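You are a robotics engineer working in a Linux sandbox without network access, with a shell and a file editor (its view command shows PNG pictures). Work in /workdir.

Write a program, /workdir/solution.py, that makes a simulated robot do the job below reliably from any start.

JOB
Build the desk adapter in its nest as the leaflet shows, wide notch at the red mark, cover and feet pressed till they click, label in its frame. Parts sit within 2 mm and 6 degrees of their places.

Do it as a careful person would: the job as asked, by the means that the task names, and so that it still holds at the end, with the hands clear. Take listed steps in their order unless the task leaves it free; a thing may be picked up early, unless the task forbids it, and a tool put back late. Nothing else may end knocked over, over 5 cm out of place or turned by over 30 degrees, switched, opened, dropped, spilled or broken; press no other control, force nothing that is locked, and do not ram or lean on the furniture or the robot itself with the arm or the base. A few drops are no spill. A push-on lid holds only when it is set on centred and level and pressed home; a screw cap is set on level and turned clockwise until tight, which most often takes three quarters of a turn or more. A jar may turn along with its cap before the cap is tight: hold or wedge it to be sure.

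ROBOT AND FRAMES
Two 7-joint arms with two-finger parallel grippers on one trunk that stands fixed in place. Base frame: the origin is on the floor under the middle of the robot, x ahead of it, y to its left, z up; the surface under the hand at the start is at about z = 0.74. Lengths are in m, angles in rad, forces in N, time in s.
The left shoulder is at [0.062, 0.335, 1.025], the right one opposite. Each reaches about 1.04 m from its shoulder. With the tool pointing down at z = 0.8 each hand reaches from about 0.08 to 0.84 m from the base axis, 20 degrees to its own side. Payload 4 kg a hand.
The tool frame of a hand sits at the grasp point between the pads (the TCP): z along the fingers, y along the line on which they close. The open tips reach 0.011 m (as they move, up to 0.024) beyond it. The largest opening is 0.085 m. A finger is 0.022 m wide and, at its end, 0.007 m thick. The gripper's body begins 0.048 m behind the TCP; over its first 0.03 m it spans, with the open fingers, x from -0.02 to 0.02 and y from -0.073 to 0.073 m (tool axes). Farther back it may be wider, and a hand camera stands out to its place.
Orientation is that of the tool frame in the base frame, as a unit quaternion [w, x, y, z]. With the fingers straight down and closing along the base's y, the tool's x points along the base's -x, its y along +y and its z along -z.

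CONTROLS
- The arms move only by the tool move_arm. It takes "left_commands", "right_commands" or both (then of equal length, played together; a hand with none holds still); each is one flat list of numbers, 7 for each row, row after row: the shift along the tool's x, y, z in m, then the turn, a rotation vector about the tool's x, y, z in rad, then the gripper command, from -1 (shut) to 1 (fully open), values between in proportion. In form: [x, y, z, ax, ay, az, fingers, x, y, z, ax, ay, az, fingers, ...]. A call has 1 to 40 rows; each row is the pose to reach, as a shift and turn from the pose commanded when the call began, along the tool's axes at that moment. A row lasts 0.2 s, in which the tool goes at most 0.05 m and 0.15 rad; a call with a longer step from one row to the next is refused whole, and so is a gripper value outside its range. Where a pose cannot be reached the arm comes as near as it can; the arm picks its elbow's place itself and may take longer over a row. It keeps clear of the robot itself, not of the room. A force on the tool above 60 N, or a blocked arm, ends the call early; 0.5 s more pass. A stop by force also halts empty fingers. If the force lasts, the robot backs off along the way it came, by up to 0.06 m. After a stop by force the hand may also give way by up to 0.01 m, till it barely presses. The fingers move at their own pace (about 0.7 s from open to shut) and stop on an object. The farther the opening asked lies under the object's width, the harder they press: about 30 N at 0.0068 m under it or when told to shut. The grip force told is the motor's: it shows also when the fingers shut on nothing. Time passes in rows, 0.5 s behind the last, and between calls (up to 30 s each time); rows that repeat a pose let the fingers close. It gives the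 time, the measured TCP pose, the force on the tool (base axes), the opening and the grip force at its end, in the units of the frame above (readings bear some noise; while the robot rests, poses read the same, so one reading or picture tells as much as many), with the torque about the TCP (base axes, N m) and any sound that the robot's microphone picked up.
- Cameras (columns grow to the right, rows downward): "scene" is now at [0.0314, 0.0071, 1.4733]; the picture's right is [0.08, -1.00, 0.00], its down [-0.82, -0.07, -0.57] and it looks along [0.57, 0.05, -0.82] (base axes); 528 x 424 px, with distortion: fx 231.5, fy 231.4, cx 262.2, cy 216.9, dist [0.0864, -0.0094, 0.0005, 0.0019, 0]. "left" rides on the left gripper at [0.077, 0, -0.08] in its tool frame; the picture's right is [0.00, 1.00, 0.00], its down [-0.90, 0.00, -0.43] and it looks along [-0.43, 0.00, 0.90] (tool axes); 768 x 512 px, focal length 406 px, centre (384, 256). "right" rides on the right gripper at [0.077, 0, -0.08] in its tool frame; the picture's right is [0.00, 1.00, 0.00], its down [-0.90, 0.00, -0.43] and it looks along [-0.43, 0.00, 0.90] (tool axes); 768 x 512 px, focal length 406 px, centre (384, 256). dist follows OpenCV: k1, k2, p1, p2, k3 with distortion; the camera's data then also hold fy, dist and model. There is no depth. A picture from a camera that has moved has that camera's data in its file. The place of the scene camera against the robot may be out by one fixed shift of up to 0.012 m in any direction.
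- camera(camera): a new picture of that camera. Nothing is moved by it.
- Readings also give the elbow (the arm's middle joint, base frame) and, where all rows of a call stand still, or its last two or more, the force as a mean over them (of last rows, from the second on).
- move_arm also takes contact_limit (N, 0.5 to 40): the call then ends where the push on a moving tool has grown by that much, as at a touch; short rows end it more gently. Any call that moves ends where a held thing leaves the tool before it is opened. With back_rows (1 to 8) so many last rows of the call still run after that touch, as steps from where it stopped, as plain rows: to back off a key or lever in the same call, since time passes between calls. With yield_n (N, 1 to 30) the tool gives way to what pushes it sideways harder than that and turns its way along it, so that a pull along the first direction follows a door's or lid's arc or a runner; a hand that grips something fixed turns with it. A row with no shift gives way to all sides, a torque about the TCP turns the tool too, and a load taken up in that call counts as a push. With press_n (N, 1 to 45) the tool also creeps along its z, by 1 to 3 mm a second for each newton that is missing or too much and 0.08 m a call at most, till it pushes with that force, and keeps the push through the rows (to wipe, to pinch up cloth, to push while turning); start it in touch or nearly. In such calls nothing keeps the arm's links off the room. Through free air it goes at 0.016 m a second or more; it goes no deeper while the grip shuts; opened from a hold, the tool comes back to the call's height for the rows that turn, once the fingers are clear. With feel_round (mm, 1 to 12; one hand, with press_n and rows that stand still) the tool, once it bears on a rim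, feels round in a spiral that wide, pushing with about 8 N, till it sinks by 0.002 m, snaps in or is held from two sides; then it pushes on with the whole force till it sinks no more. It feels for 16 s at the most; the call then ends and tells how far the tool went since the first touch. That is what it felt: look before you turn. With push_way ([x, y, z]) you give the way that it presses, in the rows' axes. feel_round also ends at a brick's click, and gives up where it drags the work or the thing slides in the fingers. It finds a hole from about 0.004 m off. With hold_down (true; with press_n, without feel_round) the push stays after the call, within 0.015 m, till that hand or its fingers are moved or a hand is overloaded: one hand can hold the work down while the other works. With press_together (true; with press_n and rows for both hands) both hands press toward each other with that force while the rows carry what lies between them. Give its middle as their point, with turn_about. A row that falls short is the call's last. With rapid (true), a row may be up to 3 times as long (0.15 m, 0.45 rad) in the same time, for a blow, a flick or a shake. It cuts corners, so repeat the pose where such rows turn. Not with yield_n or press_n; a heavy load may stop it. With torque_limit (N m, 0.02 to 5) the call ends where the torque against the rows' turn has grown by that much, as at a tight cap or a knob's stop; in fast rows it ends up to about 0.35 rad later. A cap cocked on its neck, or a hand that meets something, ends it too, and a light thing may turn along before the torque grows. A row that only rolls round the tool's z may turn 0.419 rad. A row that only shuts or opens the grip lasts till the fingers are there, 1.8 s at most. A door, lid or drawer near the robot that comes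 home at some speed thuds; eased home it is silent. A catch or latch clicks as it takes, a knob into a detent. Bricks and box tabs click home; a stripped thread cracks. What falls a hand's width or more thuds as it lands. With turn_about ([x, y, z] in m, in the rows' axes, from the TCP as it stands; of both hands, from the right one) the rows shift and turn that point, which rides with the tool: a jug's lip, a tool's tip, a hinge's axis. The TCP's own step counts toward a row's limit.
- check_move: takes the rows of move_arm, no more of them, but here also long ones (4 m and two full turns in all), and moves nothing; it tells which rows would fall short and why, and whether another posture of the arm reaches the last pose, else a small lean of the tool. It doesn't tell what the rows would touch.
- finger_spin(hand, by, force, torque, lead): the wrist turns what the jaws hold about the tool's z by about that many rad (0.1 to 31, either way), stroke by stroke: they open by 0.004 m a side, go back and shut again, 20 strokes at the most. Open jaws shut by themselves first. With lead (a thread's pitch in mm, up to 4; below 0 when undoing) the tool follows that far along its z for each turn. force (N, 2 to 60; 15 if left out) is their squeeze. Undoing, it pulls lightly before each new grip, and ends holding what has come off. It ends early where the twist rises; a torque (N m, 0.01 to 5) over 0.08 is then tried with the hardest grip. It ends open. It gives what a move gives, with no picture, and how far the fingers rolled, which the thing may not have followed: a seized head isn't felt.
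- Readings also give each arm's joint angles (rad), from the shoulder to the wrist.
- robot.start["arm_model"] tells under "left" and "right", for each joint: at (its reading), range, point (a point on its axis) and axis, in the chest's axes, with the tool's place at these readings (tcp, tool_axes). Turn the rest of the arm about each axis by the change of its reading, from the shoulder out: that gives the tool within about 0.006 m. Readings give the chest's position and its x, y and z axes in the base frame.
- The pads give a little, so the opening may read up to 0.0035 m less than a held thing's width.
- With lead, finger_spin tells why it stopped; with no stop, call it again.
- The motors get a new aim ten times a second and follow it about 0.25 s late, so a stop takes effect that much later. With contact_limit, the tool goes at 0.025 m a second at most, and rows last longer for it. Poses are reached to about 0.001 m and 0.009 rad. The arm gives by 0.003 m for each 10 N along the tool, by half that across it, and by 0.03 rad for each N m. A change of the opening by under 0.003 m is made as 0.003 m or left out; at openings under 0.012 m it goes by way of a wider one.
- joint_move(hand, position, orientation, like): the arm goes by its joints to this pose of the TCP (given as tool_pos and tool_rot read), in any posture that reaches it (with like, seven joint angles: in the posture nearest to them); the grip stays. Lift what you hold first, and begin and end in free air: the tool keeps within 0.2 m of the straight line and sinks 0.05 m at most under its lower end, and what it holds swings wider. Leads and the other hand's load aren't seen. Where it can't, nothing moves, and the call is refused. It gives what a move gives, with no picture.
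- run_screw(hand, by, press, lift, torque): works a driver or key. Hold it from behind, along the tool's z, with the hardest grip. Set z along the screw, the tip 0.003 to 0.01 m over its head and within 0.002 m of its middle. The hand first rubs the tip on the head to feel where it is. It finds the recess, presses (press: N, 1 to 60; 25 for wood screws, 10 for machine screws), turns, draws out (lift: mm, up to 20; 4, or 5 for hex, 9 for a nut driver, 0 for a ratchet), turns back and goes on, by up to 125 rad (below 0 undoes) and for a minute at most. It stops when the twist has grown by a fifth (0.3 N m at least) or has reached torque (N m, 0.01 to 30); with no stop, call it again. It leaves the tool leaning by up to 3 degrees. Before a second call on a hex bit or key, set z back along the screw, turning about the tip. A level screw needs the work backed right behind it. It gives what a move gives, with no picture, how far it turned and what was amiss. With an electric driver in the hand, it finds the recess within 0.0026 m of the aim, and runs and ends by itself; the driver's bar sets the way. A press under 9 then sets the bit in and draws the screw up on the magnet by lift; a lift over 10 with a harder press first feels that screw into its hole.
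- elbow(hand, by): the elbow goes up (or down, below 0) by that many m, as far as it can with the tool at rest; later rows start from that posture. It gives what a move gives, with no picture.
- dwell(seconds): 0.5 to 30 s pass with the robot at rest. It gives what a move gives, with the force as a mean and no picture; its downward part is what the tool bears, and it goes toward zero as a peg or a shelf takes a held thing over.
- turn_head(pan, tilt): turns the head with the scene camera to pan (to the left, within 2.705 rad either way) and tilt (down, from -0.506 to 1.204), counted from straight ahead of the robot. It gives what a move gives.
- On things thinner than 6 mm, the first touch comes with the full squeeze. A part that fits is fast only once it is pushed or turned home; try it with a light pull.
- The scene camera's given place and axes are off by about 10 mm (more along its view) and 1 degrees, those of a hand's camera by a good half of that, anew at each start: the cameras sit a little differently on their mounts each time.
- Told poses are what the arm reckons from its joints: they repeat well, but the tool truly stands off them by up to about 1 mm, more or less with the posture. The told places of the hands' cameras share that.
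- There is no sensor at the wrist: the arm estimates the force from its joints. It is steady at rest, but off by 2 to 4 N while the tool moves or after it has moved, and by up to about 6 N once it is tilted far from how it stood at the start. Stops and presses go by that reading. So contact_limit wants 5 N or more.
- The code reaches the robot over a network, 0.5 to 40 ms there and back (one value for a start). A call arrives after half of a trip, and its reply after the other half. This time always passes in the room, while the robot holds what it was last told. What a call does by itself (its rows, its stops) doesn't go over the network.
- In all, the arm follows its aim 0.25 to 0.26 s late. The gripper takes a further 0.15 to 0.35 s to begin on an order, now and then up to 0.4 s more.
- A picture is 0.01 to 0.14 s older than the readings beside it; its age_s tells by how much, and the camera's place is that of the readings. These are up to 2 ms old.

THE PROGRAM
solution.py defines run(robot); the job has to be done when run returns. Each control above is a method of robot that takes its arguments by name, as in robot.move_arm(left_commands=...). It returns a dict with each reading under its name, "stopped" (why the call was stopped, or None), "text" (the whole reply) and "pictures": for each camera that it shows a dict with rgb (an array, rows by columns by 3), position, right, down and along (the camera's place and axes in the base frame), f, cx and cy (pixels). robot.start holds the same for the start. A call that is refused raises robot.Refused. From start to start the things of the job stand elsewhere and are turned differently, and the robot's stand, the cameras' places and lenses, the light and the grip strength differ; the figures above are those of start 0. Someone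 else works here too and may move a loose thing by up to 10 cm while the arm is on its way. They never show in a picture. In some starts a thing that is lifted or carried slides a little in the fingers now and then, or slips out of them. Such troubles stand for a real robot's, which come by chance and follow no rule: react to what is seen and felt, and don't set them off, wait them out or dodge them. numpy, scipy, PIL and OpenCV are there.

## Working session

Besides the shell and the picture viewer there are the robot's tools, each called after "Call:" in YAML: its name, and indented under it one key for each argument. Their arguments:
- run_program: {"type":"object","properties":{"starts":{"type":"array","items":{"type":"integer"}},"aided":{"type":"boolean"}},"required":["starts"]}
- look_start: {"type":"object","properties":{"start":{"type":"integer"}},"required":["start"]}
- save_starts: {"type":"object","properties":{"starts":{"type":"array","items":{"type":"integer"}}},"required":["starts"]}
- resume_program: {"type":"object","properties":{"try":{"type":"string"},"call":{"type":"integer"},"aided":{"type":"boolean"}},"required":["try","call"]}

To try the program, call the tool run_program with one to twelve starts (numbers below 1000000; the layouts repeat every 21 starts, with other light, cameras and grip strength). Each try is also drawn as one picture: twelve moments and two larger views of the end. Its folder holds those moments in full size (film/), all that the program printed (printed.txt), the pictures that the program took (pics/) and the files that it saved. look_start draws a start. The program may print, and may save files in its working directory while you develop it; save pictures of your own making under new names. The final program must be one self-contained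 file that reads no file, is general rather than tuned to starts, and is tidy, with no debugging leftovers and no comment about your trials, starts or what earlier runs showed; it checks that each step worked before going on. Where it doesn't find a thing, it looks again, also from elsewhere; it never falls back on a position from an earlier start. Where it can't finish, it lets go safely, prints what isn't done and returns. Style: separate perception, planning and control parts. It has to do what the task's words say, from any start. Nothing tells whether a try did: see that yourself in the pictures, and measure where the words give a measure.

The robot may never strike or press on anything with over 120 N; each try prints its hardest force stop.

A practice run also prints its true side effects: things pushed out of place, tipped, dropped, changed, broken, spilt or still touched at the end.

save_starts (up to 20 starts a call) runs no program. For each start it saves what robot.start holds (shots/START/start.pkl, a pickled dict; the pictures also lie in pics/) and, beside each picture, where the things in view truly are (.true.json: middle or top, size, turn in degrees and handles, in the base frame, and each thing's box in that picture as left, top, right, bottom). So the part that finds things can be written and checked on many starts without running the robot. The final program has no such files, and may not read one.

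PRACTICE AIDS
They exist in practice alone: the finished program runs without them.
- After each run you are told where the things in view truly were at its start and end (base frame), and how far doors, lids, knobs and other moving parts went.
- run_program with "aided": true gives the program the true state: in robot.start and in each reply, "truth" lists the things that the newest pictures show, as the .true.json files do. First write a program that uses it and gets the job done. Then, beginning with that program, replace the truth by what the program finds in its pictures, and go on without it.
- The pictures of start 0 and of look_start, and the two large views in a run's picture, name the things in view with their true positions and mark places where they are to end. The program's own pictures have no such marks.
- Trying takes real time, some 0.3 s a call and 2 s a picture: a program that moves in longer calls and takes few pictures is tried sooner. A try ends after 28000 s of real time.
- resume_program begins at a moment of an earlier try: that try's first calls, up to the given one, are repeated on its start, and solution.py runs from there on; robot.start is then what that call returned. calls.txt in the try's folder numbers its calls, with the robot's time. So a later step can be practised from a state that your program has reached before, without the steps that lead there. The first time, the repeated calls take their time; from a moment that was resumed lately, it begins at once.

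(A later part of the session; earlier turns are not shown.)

```bash
cd /workdir/dev; cat src/20_vision.py src/21_find.py
```

```text
# ====================================================================================== Perception


class Picture:
    """One picture of a hand camera, with the poses of tool and camera in the base frame."""

    def __init__(self, data, tool, mount, width):
        self.rgb, self.tool, self.pose = data['rgb'], tool, tool @ mount
        self.f, self.centre = data['f'], np.array([data['cx'], data['cy']]) - 0.5
        self.size = np.array(self.rgb.shape[1::-1])
        self.smooth = cv2.GaussianBlur(self.rgb.astype(np.float32), (0, 0), 0.7)
        self.fingers = finger_shape(round(width, 4))
        self.grains, self.likenesses = {}, {}

    @property
    def eye(self):
        return self.pose[:3, 3]

    def project(self, points):
        q = (points - self.eye) @ self.pose[:3, :3]
        return q[..., :2] / np.maximum(q[..., 2:], 1e-3) * self.f + self.centre

    def inside(self, uv, margin=4):
        return ((uv > margin) & (uv < self.size - 1 - margin)).all(-1)

    def in_sight(self, points, others=()):
        """Which points are in the picture, and hidden by none of the `others`: (shape, pose, margin)."""
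        free = self.inside(self.project(points))
        for shape, T, margin in others:
            back = inv(T)
            free[free] = ~shape.hides(carry(back, points[free]), carry(back, self.eye), margin)
        return free

    @cached_property
    def colours(self):
        """Lightness, redness and blueness of each pixel, balanced on the green mat."""
        some = self.smooth[::5, ::5].reshape(-1, 3)
        green = some[(some[:, 1] > 1.2 * some[:, 0]) & (some[:, 1] > 0.98 * some[:, 2]) & (some[:, 1] > 40)]
        mat = np.median(green, 0) if len(green) > 100 else np.array([83, 126, 110])
        r, g, b = cv2.split(np.log((self.smooth + 10) / (mat + 10)).astype(np.float32))
        return g, r - g - 0.375, b - g - 0.14

    @cached_property
    def open_view(self):
        """1 where the hand's own fingers leave the view free."""
        free = np.ones(self.rgb.shape[:2], np.float32)
        for low, high in self.fingers.boxes:
            corners = np.array(list(itertools.product(*zip(low - 0.7 * MM, high + 0.7 * MM))))
            cv2.fillConvexPoly(free, cv2.convexHull(self.project(carry(self.tool, corners)).astype(np.int32)), 0)
        return free

    @cached_property
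    def glare(self):
        light, red, _ = self.colours
        return np.float32((light > 0.3) & (red > -0.1)) * 0.5

    def likeness(self, tint):
        """From 0 to 1, how well each pixel has this tint."""
        if tint not in self.likenesses:
            outside = [np.maximum(low - value, value - high) / fade
                       for value, (low, high), fade in zip(self.colours, TINTS[tint], (0.2, 0.07, 0.06))]
            self.likenesses[tint] = np.clip(1 - np.maximum.reduce(outside), 0, 1) * self.open_view
        return self.likenesses[tint]

    def look_up(self, image, points):
        """The image's values at a table of points in the room."""
        uv = self.project(points).astype(np.float32)
        return cv2.remap(image, uv[..., 0], uv[..., 1], cv2.INTER_LINEAR)

    def edges(self, shape, T, others=()):
        """Indices, points, pixels and image normals of the shape's edges in sight."""
        local, free = shape.seen_from(carry(inv(T), self.eye))
        index = np.flatnonzero(free)
        if shape is not self.fingers:
            others = [(self.fingers, self.tool, 0.6 * MM), *others]
        index = index[self.in_sight(carry(T, local[index]), others)]
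        points = carry(T, local[index])
        uv = self.project(points)
        along = self.project(points + shape.tangent[index] @ T[:3, :3].T * 1e-4) - uv
        clear = norm(along, axis=1) > 0.03
        return index[clear], points[clear], uv[clear], unit(along[clear])[:, ::-1] * [1, -1]

    def grain(self, blur):
        """Edge directions as doubled angles, weighted by trust and spread by `blur` pixels."""
        if blur not in self.grains:
            gx, gy = (cv2.Sobel(self.smooth, cv2.CV_32F, a, 1 - a) / 8 for a in (1, 0))
            xx, yy, xy = (gx * gx).sum(2), (gy * gy).sum(2), (gx * gy).sum(2)
            strength = np.sqrt(xx + yy)
            ridge = np.clip(strength / (cv2.dilate(strength, np.ones((3, 3), np.uint8)) + 1e-6) * 3 - 2, 0, 1)
            directions = np.dstack([xx - yy, 2 * xy]) * (trust(strength) * ridge / (xx + yy + 1e-6))[..., None]
            self.grains[blur] = cv2.GaussianBlur(directions.astype(np.float32), (0, 0), blur) * (1.5 * blur)
        return self.grains[blur]

    def agreement(self, shape, T, shifts, blur, others=(), most=160):
        """How well the shape's edges meet the picture's, for each of these shifts from T."""
        _, points, _, normal = self.edges(shape, T, others)
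        if len(points) < 8:
            return np.zeros(len(shifts))
        pick = np.linspace(0, len(points) - 1, min(most, len(points))).astype(int)
        nx, ny = normal[pick].T
        found = self.look_up(self.grain(blur), points[pick] + shifts[:, None])
        return np.minimum(found[..., 0] * (nx * nx - ny * ny) + found[..., 1] * (2 * nx * ny), 0.8).mean(1)

    def find_edges(self, uv, normal, reach):
        """The four clearest colour steps across each edge point: their offsets and strengths."""
        if not len(uv):
            return np.zeros((0, 4)), np.zeros((0, 4))
        steps = np.arange(-np.ceil(reach) - 1, np.ceil(reach) + 1.25, 0.5)
        line, along = uv[:, None] + steps[:, None] * normal[:, None], (normal[:, ::-1] * [1, -1])[:, None]
        colour = sum(cv2.remap(self.smooth, (line + k * along).astype(np.float32), None, cv2.INTER_CUBIC,
                               borderMode=cv2.BORDER_REPLICATE) for k in (-1.3, 0, 1.3)) / 3
        contrast = norm(colour[:, 2:] - colour[:, :-2], axis=2)
        left, mid, right = contrast[:, :-2], contrast[:, 1:-1], contrast[:, 2:]
        offset = steps[2:-2] + 0.25 * (left - right) / np.minimum(left - 2 * mid + right, -1e-6)
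        peaks = mid * ((mid >= left) & (mid > right))
        best = np.argsort(-peaks, axis=1)[:, :4]
        strength = np.take_along_axis(peaks, best, 1)
        return np.take_along_axis(offset, best, 1) * (strength > 0), strength

    def tint_shares(self, shape, T, others=()):
        """For each of the shape's colour spots in sight, how well the picture has its tint. Glare counts half."""
        points = carry(T, shape.spots)
        free = shape.shown_spots(T, self.eye) & self.in_sight(points, [(self.fingers, self.tool, MM), *others])
        return np.array([max(self.look_up(image, point[None, None])[0, 0] for image in (self.likeness(tint), self.glare))
                         for point, tint in zip(points[free], shape.tints[free])])

    def bare_share(self, shape, T, others=()):
        """How much of the bench just round the shape shows the mat or its yellow line."""
        corners = carry(T, shape.corners)
        margin = 2 * MM + 4 * norm(T[:3, 3] - self.eye) / self.f
        (x, y), size, angle = cv2.minAreaRect(np.float32(corners[:, :2]))
        ring = carry(flat(x, y, corners[:, 2].min(), angle * DEG), RIM * [*np.array(size) / 2 + margin, 0])
        ring = ring[self.in_sight(ring, [(shape, T, margin / 2), (self.fingers, self.tool, MM), *others])][None]
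        if ring.shape[1] < 3:
            return 0.5
        return np.maximum(*(self.look_up(self.likeness(tint), ring) for tint in ('mat', 'yellow'))).mean()


RIM = np.array([(x, y, 0) for x, y in grid((1, 1 / 3), (1, 1 / 3)) if max(abs(x), abs(y)) > 0.9])


def trust(strength):
    """Weight of an edge: none in the grain, full from a clear step on."""
    return np.clip((strength - 2.0) / 14.0, 0, 1)


def settle(A, offsets, strength, reach, stiffness, pull, finest=0.8):
    """The linear step that lays the edge points on colour steps, drawing the net ever tighter."""
    step, merit = np.zeros(A.shape[1]), trust(strength)
    for width in np.geomspace(max(reach * 0.7, finest), max(reach * 0.2, finest), 10):
        share = merit * np.exp(-0.5 * ((offsets - (A @ step)[:, None]) / width) ** 2)
        total = share.sum(1)
        aim = (share * offsets).sum(1) / (total + 1e-9)
        weight = np.minimum(total, 1) / (0.8 * width) ** 2
        H = A.T @ (A * weight[:, None]) + stiffness
        step = np.linalg.solve(H, A.T @ (weight * aim) + pull)
    return step, H, share.max(1)


class Fit:
    """A shape's pose as the pictures show it; `match` is the share of its edges that were found.

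    `slack` tells how far it may stray from `expected` in shifts and turns about the axes of `pivot`.
    """

    def __init__(self, shape, T, pictures, slack, reaches=(5, 2), others=(), pivot=None, expected=None):
        stiffness = np.diag(1.0 / np.asarray(slack, float) ** 2)
        pivot = frame(T[:3, 3]) if pivot is None else pivot
        expected = T if expected is None else expected
        self.T, self.match, self.spread = T, 0.0, np.asarray(slack, float)
        self.shares, self.tags = np.zeros(0), np.zeros(0)
        for reach in reaches:
            rows = [self.measure(shape, picture, reach, others, pivot) for picture in pictures]
            A, offsets, strength, index = (np.concatenate(part) for part in zip(*rows))
            if len(A) < 8:
                self.match = 0.0
                return
            pull = -stiffness @ step_between(pivot, self.T @ inv(expected) @ pivot)
            step, H, self.shares = settle(A, offsets, strength, reach, stiffness, pull)
            self.T = stepped(pivot, step) @ inv(pivot) @ self.T
            self.match, self.spread, self.tags = self.shares.mean(), np.sqrt(np.diag(np.linalg.inv(H))), shape.tag[index]

    def measure(self, shape, picture, reach, others, pivot):
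        index, points, uv, normal = picture.edges(shape, self.T, others)
        q = (points - picture.eye) @ picture.pose[:3, :3]
        push = np.c_[normal, -(normal * q[:, :2]).sum(1) / q[:, 2]] * (picture.f / q[:, 2:])
        push = push @ picture.pose[:3, :3].T @ pivot[:3, :3]
        return np.c_[push, np.cross(carry(inv(pivot), points), push)], *picture.find_edges(uv, normal, reach), index


def camera_mount(picture):
    """Where the camera truly sits on the tool, from where it sees the fingers; None if it can't tell."""
    shifts = grid(*[(0.021, 0.0015)] * 3) @ picture.tool[:3, :3].T
    start = frame(shifts[picture.agreement(picture.fingers, picture.tool, shifts, 3.0, most=100).argmax()])
    fit = Fit(picture.fingers, start @ picture.tool, [picture], [0.008] * 3 + [0.012] * 3, (10, 5, 3, 2))
    return inv(fit.T) @ picture.pose if fit.match > 0.6 else None
BENCH = np.array([(0.22, -0.56), (0.92, 0.60)])  # the stretch that is searched
ON_BENCH = (6 * MM, 6 * MM, 0.2 * MM, 0.001, 0.001, 0.1)


@dataclass(eq=False)
class Thing:
    """A thing as last seen. `margin` is how much better this way round fitted than any other."""
    kind: Kind
    T: np.ndarray
    score: float = 1.0
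    margin: float = 1.0
    built: bool = False
    fallen: bool = False

    @property
    def middle(self):
        return carry(self.T, self.kind.shape.bounds.mean(0))


@lru_cache(16)
def solid_points(kind):
    """The outermost points of a thing, in its own frame."""
    shape = kind.shape
    if kind.alike == 0:
        return shape.point[shape.radius == 0]
    return np.array([corner for box in shape.boxes for corner in itertools.product(*box.T)])


def resting(kind, level, tumble=(0, 0)):
    """The pose of a thing that lies this way up at this level, with its middle over the origin."""
    R = turn(EX * tumble[0] * DEG + EY * tumble[1] * DEG)
    return frame((*-(R @ [0, 0, kind.shape.bounds[1, 2] / 2])[:2], level - (solid_points(kind) @ R[2]).min()), R)


def bench_cells(cell, height):
    xs, ys = (np.arange(low, high, cell) for low, high in BENCH.T)
    return np.stack(np.broadcast_arrays(xs[:, None], ys, height), -1)


def patches(picture, tint, half, height, most):
    """Middles of the patches of this tint that have about this size, if they lie at this height."""
    cell = min(half) / 2.5
    cells = bench_cells(cell, height)
    view = picture.look_up(picture.likeness(tint), cells)
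    wide = 2 * int(2 * max(half) / cell) + 3
    score = cv2.GaussianBlur(view, (0, 0), 1.5) - 0.8 * cv2.blur(view, (wide, wide))
    peaks = np.argwhere((score >= cv2.dilate(score, np.ones((7, 7), np.uint8))) & (score > 0.15))
    return [cells[i, j] for i, j in sorted(peaks, key=lambda p: -score[tuple(p)])[:most]]


def by_colour(picture, kind, rest, half, near):
    """The pose near this point in which the thing covers its tint and no more, and how well it does."""
    shape, cell = kind.shape, min(half) / 4
    heights = carry(rest, shape.corners)[:, 2]
    rims = [RIM * [half[0] + 1.5 * cell + MM, half[1] + 1.5 * cell + MM, 0] + EZ * z for z in (heights.min(), heights.max())]
    span = max(half) - min(half) + 3 * cell
    places = (grid((span, cell), (span, cell), (0, 1)) + [*near[:2], 0])[:, None]
    like, best = picture.likeness(kind.tint), (-1.0, None)
    count = 1 if kind.alike == 0 and abs(rest[2, 2]) > 0.99 else int(np.pi * max(half) / cell)
    for yaw in np.arange(count) * np.pi / count:
        shown = shape.shown_spots(flat(*near[:2], 0, yaw) @ rest, picture.eye) & (shape.tints == kind.tint)
        if shown.sum() < 3:
            continue
        inner = places + carry(flat(0, 0, 0, yaw) @ rest, shape.spots[shown])
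        seen = np.maximum(picture.look_up(picture.open_view, inner).sum(1), 0.7 * shown.sum())
        spilt = np.minimum(*(picture.look_up(like, places + carry(flat(0, 0, 0, yaw), rim)) for rim in rims)).mean(1)
        scores = picture.look_up(like, inner).sum(1) / seen - 1.5 * spilt
        if scores.max() > best[0]:
            best = scores.max(), flat(*places[scores.argmax(), 0], yaw) @ rest
    return best


def turned(T, yaw, about):
    """T turned about the upright through a point."""
    return flat(*about, yaw) @ frame(-np.asarray(about)) @ T


def by_edges(picture, shape, T, span, swivel, slack=ON_BENCH, others=()):
    """Fits a shape that stands within `span` m and `swivel` rad of T."""
    middle = carry(T, shape.bounds.mean(0))
    pixel = norm(middle - picture.eye) / picture.f
    blur = 1.5 if span < 8 * pixel else 3.0
    step = blur * pixel
    shifts = grid((span, step), (span, step), (0, 1))
    best = -1.0, T
    for yaw in grid((swivel, max(1.5 * step / norm(shape.bounds[1, :2]), swivel / 4, 1e-3)))[:, 0]:
        guess = turned(T, yaw, middle)
        scores = picture.agreement(shape, guess, shifts, blur, others)
        if scores.max() > best[0]:
            best = scores.max(), frame(shifts[scores.argmax()]) @ guess
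    return Fit(shape, best[1], [picture], slack, (1.5 * blur + 1, 2), others)


def judge(picture, kind, T, span, swivel, others=()):
    """The thing fitted near T, scored by its edges and colours."""
    fit = by_edges(picture, kind.shape, T, span, swivel, others=others)
    shares = picture.tint_shares(kind.shape, fit.T, others)
    seen = picture.in_sight(carry(fit.T, kind.shape.corners), [(picture.fingers, picture.tool, 0), *others]).mean()
    ends = fit.shares[fit.tags == END]
    match = 0.7 * fit.match + 0.3 * ends.mean() if len(ends) > 10 else fit.match
    return Thing(kind, fit.T, max((match + shares.mean()) / 2, match - 0.2) * min(1, seen + 0.4) if len(shares) > 3 else 0.0)


def readings(picture, kind, T, span, others=()):
    """The thing fitted near T in each of the ways round that are easily taken for one another."""
    upright, middle = tilt_of(T) < 0.3, carry(T, EZ * kind.shape.bounds[1, 2] / 2)
    if kind.alike == 0 and abs(T[2, 2]) > 0.95:
        return [judge(picture, kind, T, span, 0, others)]
    ways = 12 if kind.tumbles else 4 if max(kind.face[:2]) < 1.3 * min(kind.face[:2]) else 2
    return [judge(picture, kind, turned(T, 2 * np.pi * k / ways, middle), span, 0.2, others)
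            for k in range(ways // kind.alike if upright else ways)]


def find(picture, kind, level, tumbles=((0, 0),), most=4, others=(), on_mat=True):
    """The things of this kind that the picture shows standing at this level, best first."""
    things = []
    for tumble in tumbles:
        rest = resting(kind, level, tumble)
        corners = carry(rest, kind.shape.corners)
        *half, height = kind.face if tumble == (0, 0) else (*corners.max(0)[:2], corners[:, 2].max() - level)
        for near in patches(picture, kind.tint, half, level + height, 3 * most):
            cover, T = by_colour(picture, kind, rest, half, near)
            if cover > 0.3 and (not on_mat or picture.bare_share(kind.shape, T, others) > 0.5):
                things += readings(picture, kind, T, min(half) / 3 + 2 * MM, others)
    return best_of(things)


def best_of(things):
    """Keeps the best reading of each thing, with its lead over the best reading that differs from it."""
    kept = []
    for thing in sorted(things, key=lambda t: -t.score):
        rival = next((k for k in kept if norm((k.middle - thing.middle)[:2]) < 1.5 * min(k.kind.face[:2])), None)
        if rival is None:
            kept.append(thing)
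        elif twist_between(thing.kind, rival.T, thing.T) > 0.5:
            rival.margin = min(rival.margin, rival.score - thing.score)
    return kept


def twist_between(kind, A, B):
    """The angle between two poses, but for turns that leave the thing the same."""
    D = inv(A) @ B
    return np.hypot(tilt_of(D), wrap(yaw_of(D), 2 * np.pi / kind.alike) if kind.alike else 0)
```

```bash
cd /workdir/dev; cat src/22_bench.py src/23_close.py src/40_linkage.py
```

```text
LEAST_SCORE = 0.55
LEAFLET_LEAN = 30 * DEG
BIG_THINGS_FIRST = ((NEST,), (FEEDER,), (SHELL, COVER), (CHANNEL, BOARD), (PAD,), (CAN,), (INLET, BLOCK, FOOT))


def seen_from_above(pictures, tints, cells):
    """For each cell, how well any picture shows one of these tints there."""
    return np.max([p.look_up(p.likeness(tint), cells) for p in pictures for tint in tints], 0)


def find_leaflet(pictures, level):
    """The leaflet as solids: it stands where the longest white edge meets the mat."""
    cells = bench_cells(2 * MM, level + 4 * MM)
    mat, white = (seen_from_above(pictures, tints, cells) > 0.5 for tints in (['mat'], ['white', 'beige']))
    edge = cells[2:-3][mat[:-5] & white[5:]]
    best = np.zeros((0, 3)), None
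    for yaw in grid((0.4, 0.01))[:, 0] if len(edge) else ():
        local = edge @ turn(EZ * yaw)
        counts, bins = np.histogram(local[:, 0], np.arange(0, 1.2, 4 * MM))
        line = local[abs(local[:, 0] - bins[counts.argmax()] - 2 * MM) < 5 * MM]
        best = max(best, (line, yaw), key=lambda pair: len(pair[0]))
    line, yaw = best
    if len(line) < 200:
        return []
    left, right = np.percentile(line[:, 1], [2, 98])
    T, half = flat(0, 0, level, yaw) @ frame((line[:, 0].mean(), (left + right) / 2, 0)), (right - left) / 2 / MM + 15
    return [(box_shape('white', 5, half, 320), T @ frame(R=turn(EY * LEAFLET_LEAN))),
            (box_shape('white', 100, half, 12), T @ frame(EX * 0.1))]


def find_trays(pictures, level):
    """The pink holders as solids. One that is larger than the pad's is taken to carry tall parts."""
    cells = bench_cells(2 * MM, level + 6 * MM)
    pink = np.uint8(seen_from_above(pictures, ['pink'], cells) > 0.5)
    trays = []
    for outline in cv2.findContours(pink, cv2.RETR_EXTERNAL, cv2.CHAIN_APPROX_SIMPLE)[0]:
        if cv2.contourArea(outline) > 600:
            (x, y), size, angle = cv2.minAreaRect(np.float32(cells[outline[:, 0, 1], outline[:, 0, 0], :2]))
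            shape = box_shape('pink', *(np.array(size) / 2 / MM + 2), 45 if max(size) > 0.16 else 11)
            trays.append((shape, flat(x, y, level, angle * DEG)))
    return trays


class Bench:
    """What stands where, as last seen."""

    def __init__(self):
        self.level, self.things, self.fixtures, self.mistaken = 0.74, [], [], []
        self.cells = bench_cells(5 * MM, self.level)
        self.bare = np.zeros(self.cells.shape[:2])

    def loose(self, kind):
        return [thing for thing in self.things if thing.kind is kind and not thing.built]

    def the(self, kind):
        return next((thing for thing in self.things if thing.kind is kind), None)

    def missing(self, kind):
        return kind.count - sum(thing.kind is kind for thing in self.things)

    def solids(self, *but):
        return [(thing.kind.shape, thing.T) for thing in self.things if thing not in but] + self.fixtures

    def screens(self, *but):
        """The things as they may hide others."""
        return [(thing.kind.shape, thing.T, 0.5 * MM) for thing in self.things if thing not in but]

    def carries(self, thing):
        """Whether the thing lies on the bench itself."""
        return carry(thing.T, solid_points(thing.kind))[:, 2].min() < self.level + 4 * MM

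    def clearest(self, eyes, thing):
        """Of these eye points, those from which the least of the thing is hidden."""
        points = carry(thing.T, thing.kind.shape.corners)
        hidden = [np.any([shape.hides(carry(inv(T), points), carry(inv(T), eye)) for shape, T in self.solids(thing)], 0).sum()
                  for eye in eyes]
        return [eye for eye, count in zip(eyes, hidden) if count <= min(hidden) + 1]

    def place_for(self, step, near=None):
        """Where the part of this step belongs; of its equal poses there, the one nearest to a given pose."""
        place = self.the(step.base).T @ frame(step.place)
        if near is None:
            return place
        twist = yaw_of(inv(place) @ near)
        return place @ flat(0, 0, 0, twist - wrap(twist, 2 * np.pi / step.kind.alike) if step.kind.alike else twist)

    def is_free(self, thing):
        """Whether the thing stands apart from all that is known, and from what was mistaken for it before."""
        point = np.r_[thing.middle, min(thing.kind.face[:2]) / 2][None]
        refuted = any(t.kind is thing.kind and norm(t.middle - thing.middle) < 0.012 for t in self.mistaken)
        return not refuted and clearance(point, self.solids(), rough=True) > 0

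    def check(self, thing, pictures):
        """The thing as fitted anew in the nearest picture that shows it, scored by all that do; None if none does."""
        others, points = self.screens(thing), carry(thing.T, thing.kind.shape.corners)
        showing = [p for p in pictures if p.in_sight(points, [(p.fingers, p.tool, MM), *others]).mean() > 0.7]
        showing.sort(key=lambda p: norm(p.eye - thing.middle))
        seen = [judge(p, thing.kind, thing.T, 4 * MM, 0, others) for p in showing[:3]]
        if not seen:
            return None
        score = np.mean([each.score for each in seen])
        return Thing(thing.kind, next(each.T for each in seen if each.score >= score - 0.1), score, thing.margin)

    def forget_moved(self, pictures):
        """Drops the loose things that these pictures don't show in their places."""
        for thing in [t for t in self.things if not t.built and t.kind is not NEST]:
            seen = self.check(thing, pictures)
            if seen and seen.score < LEAST_SCORE - 0.12:
                self.things.remove(thing)
            elif seen and gap_between(seen.T, thing.T)[0] > 2 * MM:
                thing.T = seen.T

    def seek(self, pictures, tumbled=False):
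        """Adds the missing things that these pictures show."""
        for kinds in BIG_THINGS_FIRST:
            found = []
            for kind in filter(self.missing, kinds):
                ways = [(0, 0), *(kind.tumbles if tumbled else ())]
                for level in {kind.stand, 0.0} if tumbled else {kind.stand}:
                    found += best_of([thing for p in pictures for thing in
                                      find(p, kind, self.level + level, ways, 2 + kind.count, self.screens(), not level)
                                      if thing.score > LEAST_SCORE - 0.1 and self.is_free(thing)])
            for thing in sorted(filter(None, (self.check(thing, pictures) for thing in found)), key=lambda t: -t.score):
                if thing.score > LEAST_SCORE and self.missing(thing.kind) and self.is_free(thing):
                    thing.fallen = tumbled
                    self.things.append(thing)

    def update(self, pictures):
        self.forget_moved(pictures)
        self.seek(pictures)

    def map_out(self, pictures):
        """Takes in pictures that cover the bench."""
        self.fixtures = find_leaflet(pictures, self.level) + find_trays(pictures, self.level)
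        self.bare = seen_from_above(pictures, ['mat'], self.cells)
        self.update(pictures)
FREELY = (2 * MM, 2 * MM, 2 * MM, 0.05, 0.05, 0.05)


def levelled(T):
    return flat(*T[:3, 3], yaw_of(T))


def sight_nest(bench, picture, earlier=()):
    """Fits the nest anew and carries along all that is built, so that the arm's own errors drop out."""
    nest = bench.the(NEST)
    fit = by_edges(picture, NEST.shape, levelled(nest.T), 3 * MM, 0, (MM, MM, MM, 0.002, 0.002, 0.005), bench.screens(nest))
    if fit.match < 0.5:
        return False
    change = fit.T @ inv(nest.T)
    for thing in bench.things:
        if thing.built or thing is nest:
            thing.T = change @ thing.T
    for other in earlier:
        other.pose, other.tool = change @ other.pose, change @ other.tool
    return True


def sight_cover(bench, picture):
    """Fits anew the nest and, as it has some play there, the cover."""
    sight_nest(bench, picture)
    cover = bench.the(COVER)
    others = [(shape, T, 1.5 * MM) for shape, T, _ in bench.screens(cover)]
    fit = Fit(COVER.shape, cover.T, [picture], (MM, MM, 0.05 * MM, 1e-4, 1e-4, 0.01), (3, 2), others)
    if fit.match > 0.5:
        cover.T = fit.T


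class Load:
    """A thing between the fingers: its pose in the tool frame, and where its edges lie in the picture.

    One picture tells little along its line of sight, so the pose stands until those edges have moved.
    """

    def __init__(self, thing, width, pose):
        self.thing, self.width, self.pose, self.marks = thing, width, pose, None

    def first_sight(self, picture, others):
        self.take(self.fit(picture, others, picture.tool @ self.pose, 1.5 * MM, 0.3 * MM, 0.004), picture, others)

    def fit(self, picture, others, T, across, along, swivel):
        """A fit that lets the thing slide and swivel along the pads."""
        kind, expected = self.thing.kind, picture.tool @ self.pose
        pivot = frame(carry(expected, EZ * kind.hold[0]), picture.tool[:3, :3])
        return Fit(kind.shape, T, [picture], (across, 0.2 * MM, along, 0.002, swivel, 0.002), (6, 3, 2), others, pivot, expected)

    def take(self, fit, picture, others):
        self.pose, self.thing.T = inv(picture.tool) @ fit.T, fit.T
        _, _, uv, normal = picture.edges(self.thing.kind.shape, fit.T, others)
        offsets, strength = picture.find_edges(uv, normal, 1.5)
        clear = (abs(normal[:, 1]) > 0.7) & (trust(strength[:, 0]) > 0.3)
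        self.marks = (uv + offsets[:, :1] * normal)[clear], normal[clear]

    def marks_kept(self, picture):
        offsets, strength = picture.find_edges(*self.marks, 2)
        return ((trust(strength) > 0.1) & (abs(offsets) < 0.9)).any(1).mean() if len(offsets) else 0.0

    def sight(self, picture, others):
        """Follows the thing if it has slid."""
        if self.marks_kept(picture) > 0.45:
            return
        kind, axes, before = self.thing.kind, picture.tool[:3, :3], picture.tool @ self.pose
        pivot = frame(carry(before, EZ * kind.hold[0]), axes)
        shifts = grid((0.012, 0.001), (0, 1), (0.014, 0.002))
        fits = [self.fit(picture, others, before, 0.2 * MM, MM, 0.008)]
        for angle in grid((0.6, 0.1))[:, 0]:
            guess = pivot @ frame(R=turn(EY * angle)) @ inv(pivot) @ before
            scores = picture.agreement(kind.shape, guess, shifts @ axes.T, 2.0, others) - norm(shifts * [20, 0, 6], axis=1)
            fits.append(self.fit(picture, others, frame(axes @ shifts[scores.argmax()]) @ guess, 0.7 * MM, 4 * MM, 0.06))
        best = max(fits, key=lambda fit: fit.match - gap_between(before, fit.T) @ np.array([6, 0.5]) + 0.05 * (fit is fits[0]))
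        if best.match > 0.45:
            self.take(best, picture, others)

    def rests_at(self, picture, height):
        """Takes in that the thing is known to rest at this height, which fixes it along the line of sight."""
        T = picture.tool @ self.pose
        ray = T[:3, 3] - picture.eye
        self.thing.T = frame(ray * np.clip(height - T[2, 3], -2 * MM, 2 * MM) / ray[2]) @ T
        self.pose = inv(picture.tool) @ self.thing.T


def examine(bench, thing, pictures):
    """From near by: the thing's exact place, which way up it is, and which way round."""
    kind, others, picture = thing.kind, bench.screens(thing), pictures[-1]
    options = readings(picture, kind, thing.T, 5 * MM, others)
    if (kind.alike == 0 or thing.fallen) and bench.carries(thing):
        for tumble in ((0, 0), *kind.tumbles):
            T = flat(*thing.middle[:2], 0, yaw_of(thing.T)) @ resting(kind, bench.level, tumble)
            options += readings(picture, kind, T, 7 * MM, others)
    options = sorted(options, key=lambda option: -option.score)[:8]
    for option in options:
        option.score = np.mean([option.score, *(judge(p, kind, option.T, 2 * MM, 0, others).score for p in pictures[:-1])])
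    return best_of(options)[0]


def sight_label(picture, T, span, others):
    """The label near T, where it can have slid and turned only in its own plane; None if the picture doesn't show it."""
    shifts, fits = grid((span, 0.7 * MM), (span, 0.7 * MM), (0, 1)) @ T[:3, :3].T, []
    for yaw in grid((0.5, 0.05))[:, 0]:
        guess = T @ flat(0, 0, 0, yaw)
        guess = frame(shifts[picture.agreement(LABEL.shape, guess, shifts, 2.0, others).argmax()]) @ guess
        fit = Fit(LABEL.shape, guess, [picture], (3 * MM, 3 * MM, 0.5 * MM, 0.02, 0.02, 0.1), (4, 2), others, guess)
        shares = picture.tint_shares(LABEL.shape, fit.T, others)
        fits.append((fit.match + (shares.mean() if len(shares) > 5 else 0), fit.T))
    score, T = max(fits, key=lambda pair: pair[0])
    return T if score > 1.3 else None


def notch_evidence(picture, T):
    """Over 0 if the nearer end of the cover at T has the notch that it should have, under 0 if it has the other."""
    end, xs = np.sign(carry(inv(T), picture.eye)[1]), np.arange(-14, 14.1, 0.25)
    wall = np.stack(np.broadcast_arrays(xs, 62 * end, np.linspace(1, 3.3, 5)[:, None]), -1) * MM
    colours = picture.look_up(picture.smooth, carry(T, wall)).mean(0)
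    steps = norm(colours[4:] - colours[:-4], axis=1)
    wide, narrow = (sum(steps[abs(xs[2:-2] - k * half) < 0.9].max() for k in (1, -1)) for half in NOTCHES)
    return end * np.log((wide + 4) / (narrow + 4))


def proud(shape, T, place):
    """How far the highest corner of a thing stands over where it belongs."""
    return (carry(T, shape.corners) - carry(place, shape.corners))[:, 2].max()


def sits_right(kind, T, place):
    """Whether a part at T is as near to its place as the job asks."""
    off = carry(T, kind.shape.bounds.mean(0)) - carry(place, kind.shape.bounds.mean(0))
    return norm(off[:2]) < 1.8 * MM and proud(kind.shape, T, place) < 2.5 * MM and twist_between(kind, T, place) < 5 * DEG


def inspect(bench, thing, step, pictures):
    """Whether the pictures show the part sitting in its place, and the fit that they bear out best."""
    shape, others = thing.kind.shape, bench.screens(thing)
    place = bench.place_for(step, near=thing.T)
    seated = Fit(shape, place, pictures, (MM, MM, 0.1 * MM + step.snap / 4, 0.001, 0.001, 0.03), (6, 3, 2), others)
    free = max((Fit(shape, T, pictures, FREELY, (8, 5, 3, 2), others) for T in (seated.T, thing.T)), key=lambda fit: fit.match)
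    best = free if free.match > seated.match + 0.12 / len(pictures) else seated
    shares = np.concatenate([picture.tint_shares(shape, best.T, others) for picture in pictures])
    shown = len(shares) > 3 and best.match > 0.5 and best.match + shares.mean() > 1.1
    return shown and sits_right(thing.kind, best.T, bench.place_for(step, near=best.T)), best


def search_near(bench, kind, point, pictures):
    """A thing that fell near this point and may lie on others, in any pose; None if the pictures don't show it."""
    others, things = bench.screens(), []
    for level in bench.level + np.arange(0.01, 0.06, 0.01):
        for rough in find(pictures[0], kind, level, ((0, 0), *kind.tumbles), 1, on_mat=False):
            if norm((rough.middle - point)[:2]) < 0.1:
                fit = Fit(kind.shape, rough.T, pictures, [5 * MM] * 3 + [0.2] * 3, (12, 8, 5, 3, 2), others, frame(rough.middle))
                shares = [picture.tint_shares(kind.shape, fit.T, others) for picture in pictures]
                things.append(Thing(kind, fit.T, (fit.match + min(s.mean() if len(s) else 0 for s in shares)) / 2, fallen=True))
    best = max(things, key=lambda thing: thing.score, default=None)
    return best if best and best.score > LEAST_SCORE + 0.05 else None
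# ======================================================================================== Planning


class Linkage:
    """What an arm can reach with its elbow up, and ways between poses that keep its wrist in range."""

    def __init__(self, start, side):
        model = start['arm_model'][side]
        joints = np.array(model['point'])
        self.shoulder = np.array(start['chest position']) + [*joints[0, :2], joints[1, 2]]
        self.upper, self.fore = norm(joints[3] - joints[1]), norm(joints[5] - joints[3])
        self.hand, self.sense = norm(model['tcp'] - joints[5]), -np.sign(model['axis'][0][2])

    def forearm(self, point, along):
        """Distance from shoulder to wrist, and the forearm's axes, for a tool at `point`."""
        way = point - self.hand * along - self.shoulder
        d = norm(way)
        at_wrist = np.arccos(np.clip((d * d + self.fore ** 2 - self.upper ** 2) / (2 * d * self.fore), -1, 1))
        slope = at_wrist - np.arcsin(way[2] / d)
        return d, hand_axes(np.arctan2(way[1], way[0]), np.pi / 2 - slope)

    def posture(self, T):
        """Stretch of the arm, bend of the wrist, the tool's whole roll, and the last joint's part of it."""
        stretch, axes = self.forearm(T[:3, 3], T[:3, 2])
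        local = axes.T @ T[:3, :3]
        bend, roll = tilt_of(local), yaw_of(local)
        sideways = wrap(np.arctan2(-local[1, 2], -local[0, 2]), np.pi if local[0, 2] > 0.3 else 2 * np.pi)
        if abs(sideways) > np.pi / 2 and bend < 1.0:
            sideways = wrap(sideways, np.pi)
        return stretch, bend, roll, roll - sideways * min(1.0, bend / 0.8)

    def elbow(self, T):
        return T[:3, 3] - self.hand * T[:3, 2] - self.fore * self.forearm(T[:3, 3], T[:3, 2])[1][:, 2]

    def angles(self, T):
        """The joint angles for T with the elbow up."""
        stretch, bend, roll, last = self.posture(T)
        axes, elbow = self.forearm(T[:3, 3], T[:3, 2])[1], self.elbow(T) - self.shoulder
        rise = np.arccos(np.clip(elbow[2] / self.upper, -1, 1))
        fold = np.arccos(np.clip(unit(elbow) @ axes[:, 2], -1, 1))
        heading = np.arctan2(axes[0, 1], -axes[1, 1])
        if T[:3, 2] @ axes[:, 0] > 0 and abs(roll - last) < np.pi / 2:
            bend = -bend
        return [float(a) for a in (-self.sense * heading, rise, 0, fold, self.sense * (roll - last), bend, self.sense * last)]

    def strain(self, T):
        """0 for an easy pose, 1 at the edge of the arm's range, infinite beyond it."""
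        stretch, bend, roll, last = self.posture(T)
        full = self.upper + self.fore
        worst = max((stretch - 0.93 * full) / (0.06 * full), (0.32 - stretch) / 0.055, (bend - 1.7) / 0.27,
                    (max(abs(roll), abs(last)) - 2.55) / 0.4, 0.0)
        return worst if worst <= 1 else np.inf

    def within(self, T):
        """T, drawn toward the shoulder or pushed off it as far as it takes to be in reach."""
        way = T[:3, 3] - self.hand * T[:3, 2] - self.shoulder
        wanted = np.clip(norm(way), 0.27, 0.985 * (self.upper + self.fore))
        shift = np.sqrt(max(wanted ** 2 - way[2] ** 2, 0)) - norm(way[:2])
        return frame(unit(way * [1, 1, 0]) * shift) @ T

    def sweep(self, A, B, roll=None, count=24):
        """Poses along the straight line from A to B; `roll` tells which way round the wrist now stands."""
        first, last = self.posture(A)[2], self.posture(B)[2]
        if roll is not None:
            first = roll + wrap(first - roll)
        if gap_between(A, B)[1] < 0.3 and abs(first + wrap(last - first)) < 3.4:
            return [blend(A, B, s) for s in np.linspace(0, 1, count)]
        tip, poses = swing(A[:3, 2], B[:3, 2]), []
        for s in np.linspace(0, 1, count):
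            point, along = A[:3, 3] + s * (B[:3, 3] - A[:3, 3]), turn(tip * s) @ A[:3, 2]
            axes = self.forearm(point, along)[1]
            poses.append(frame(point, turn(swing(axes[:, 2], along)) @ axes @ turn(EZ * (first + s * (last - first)))))
        return poses
```

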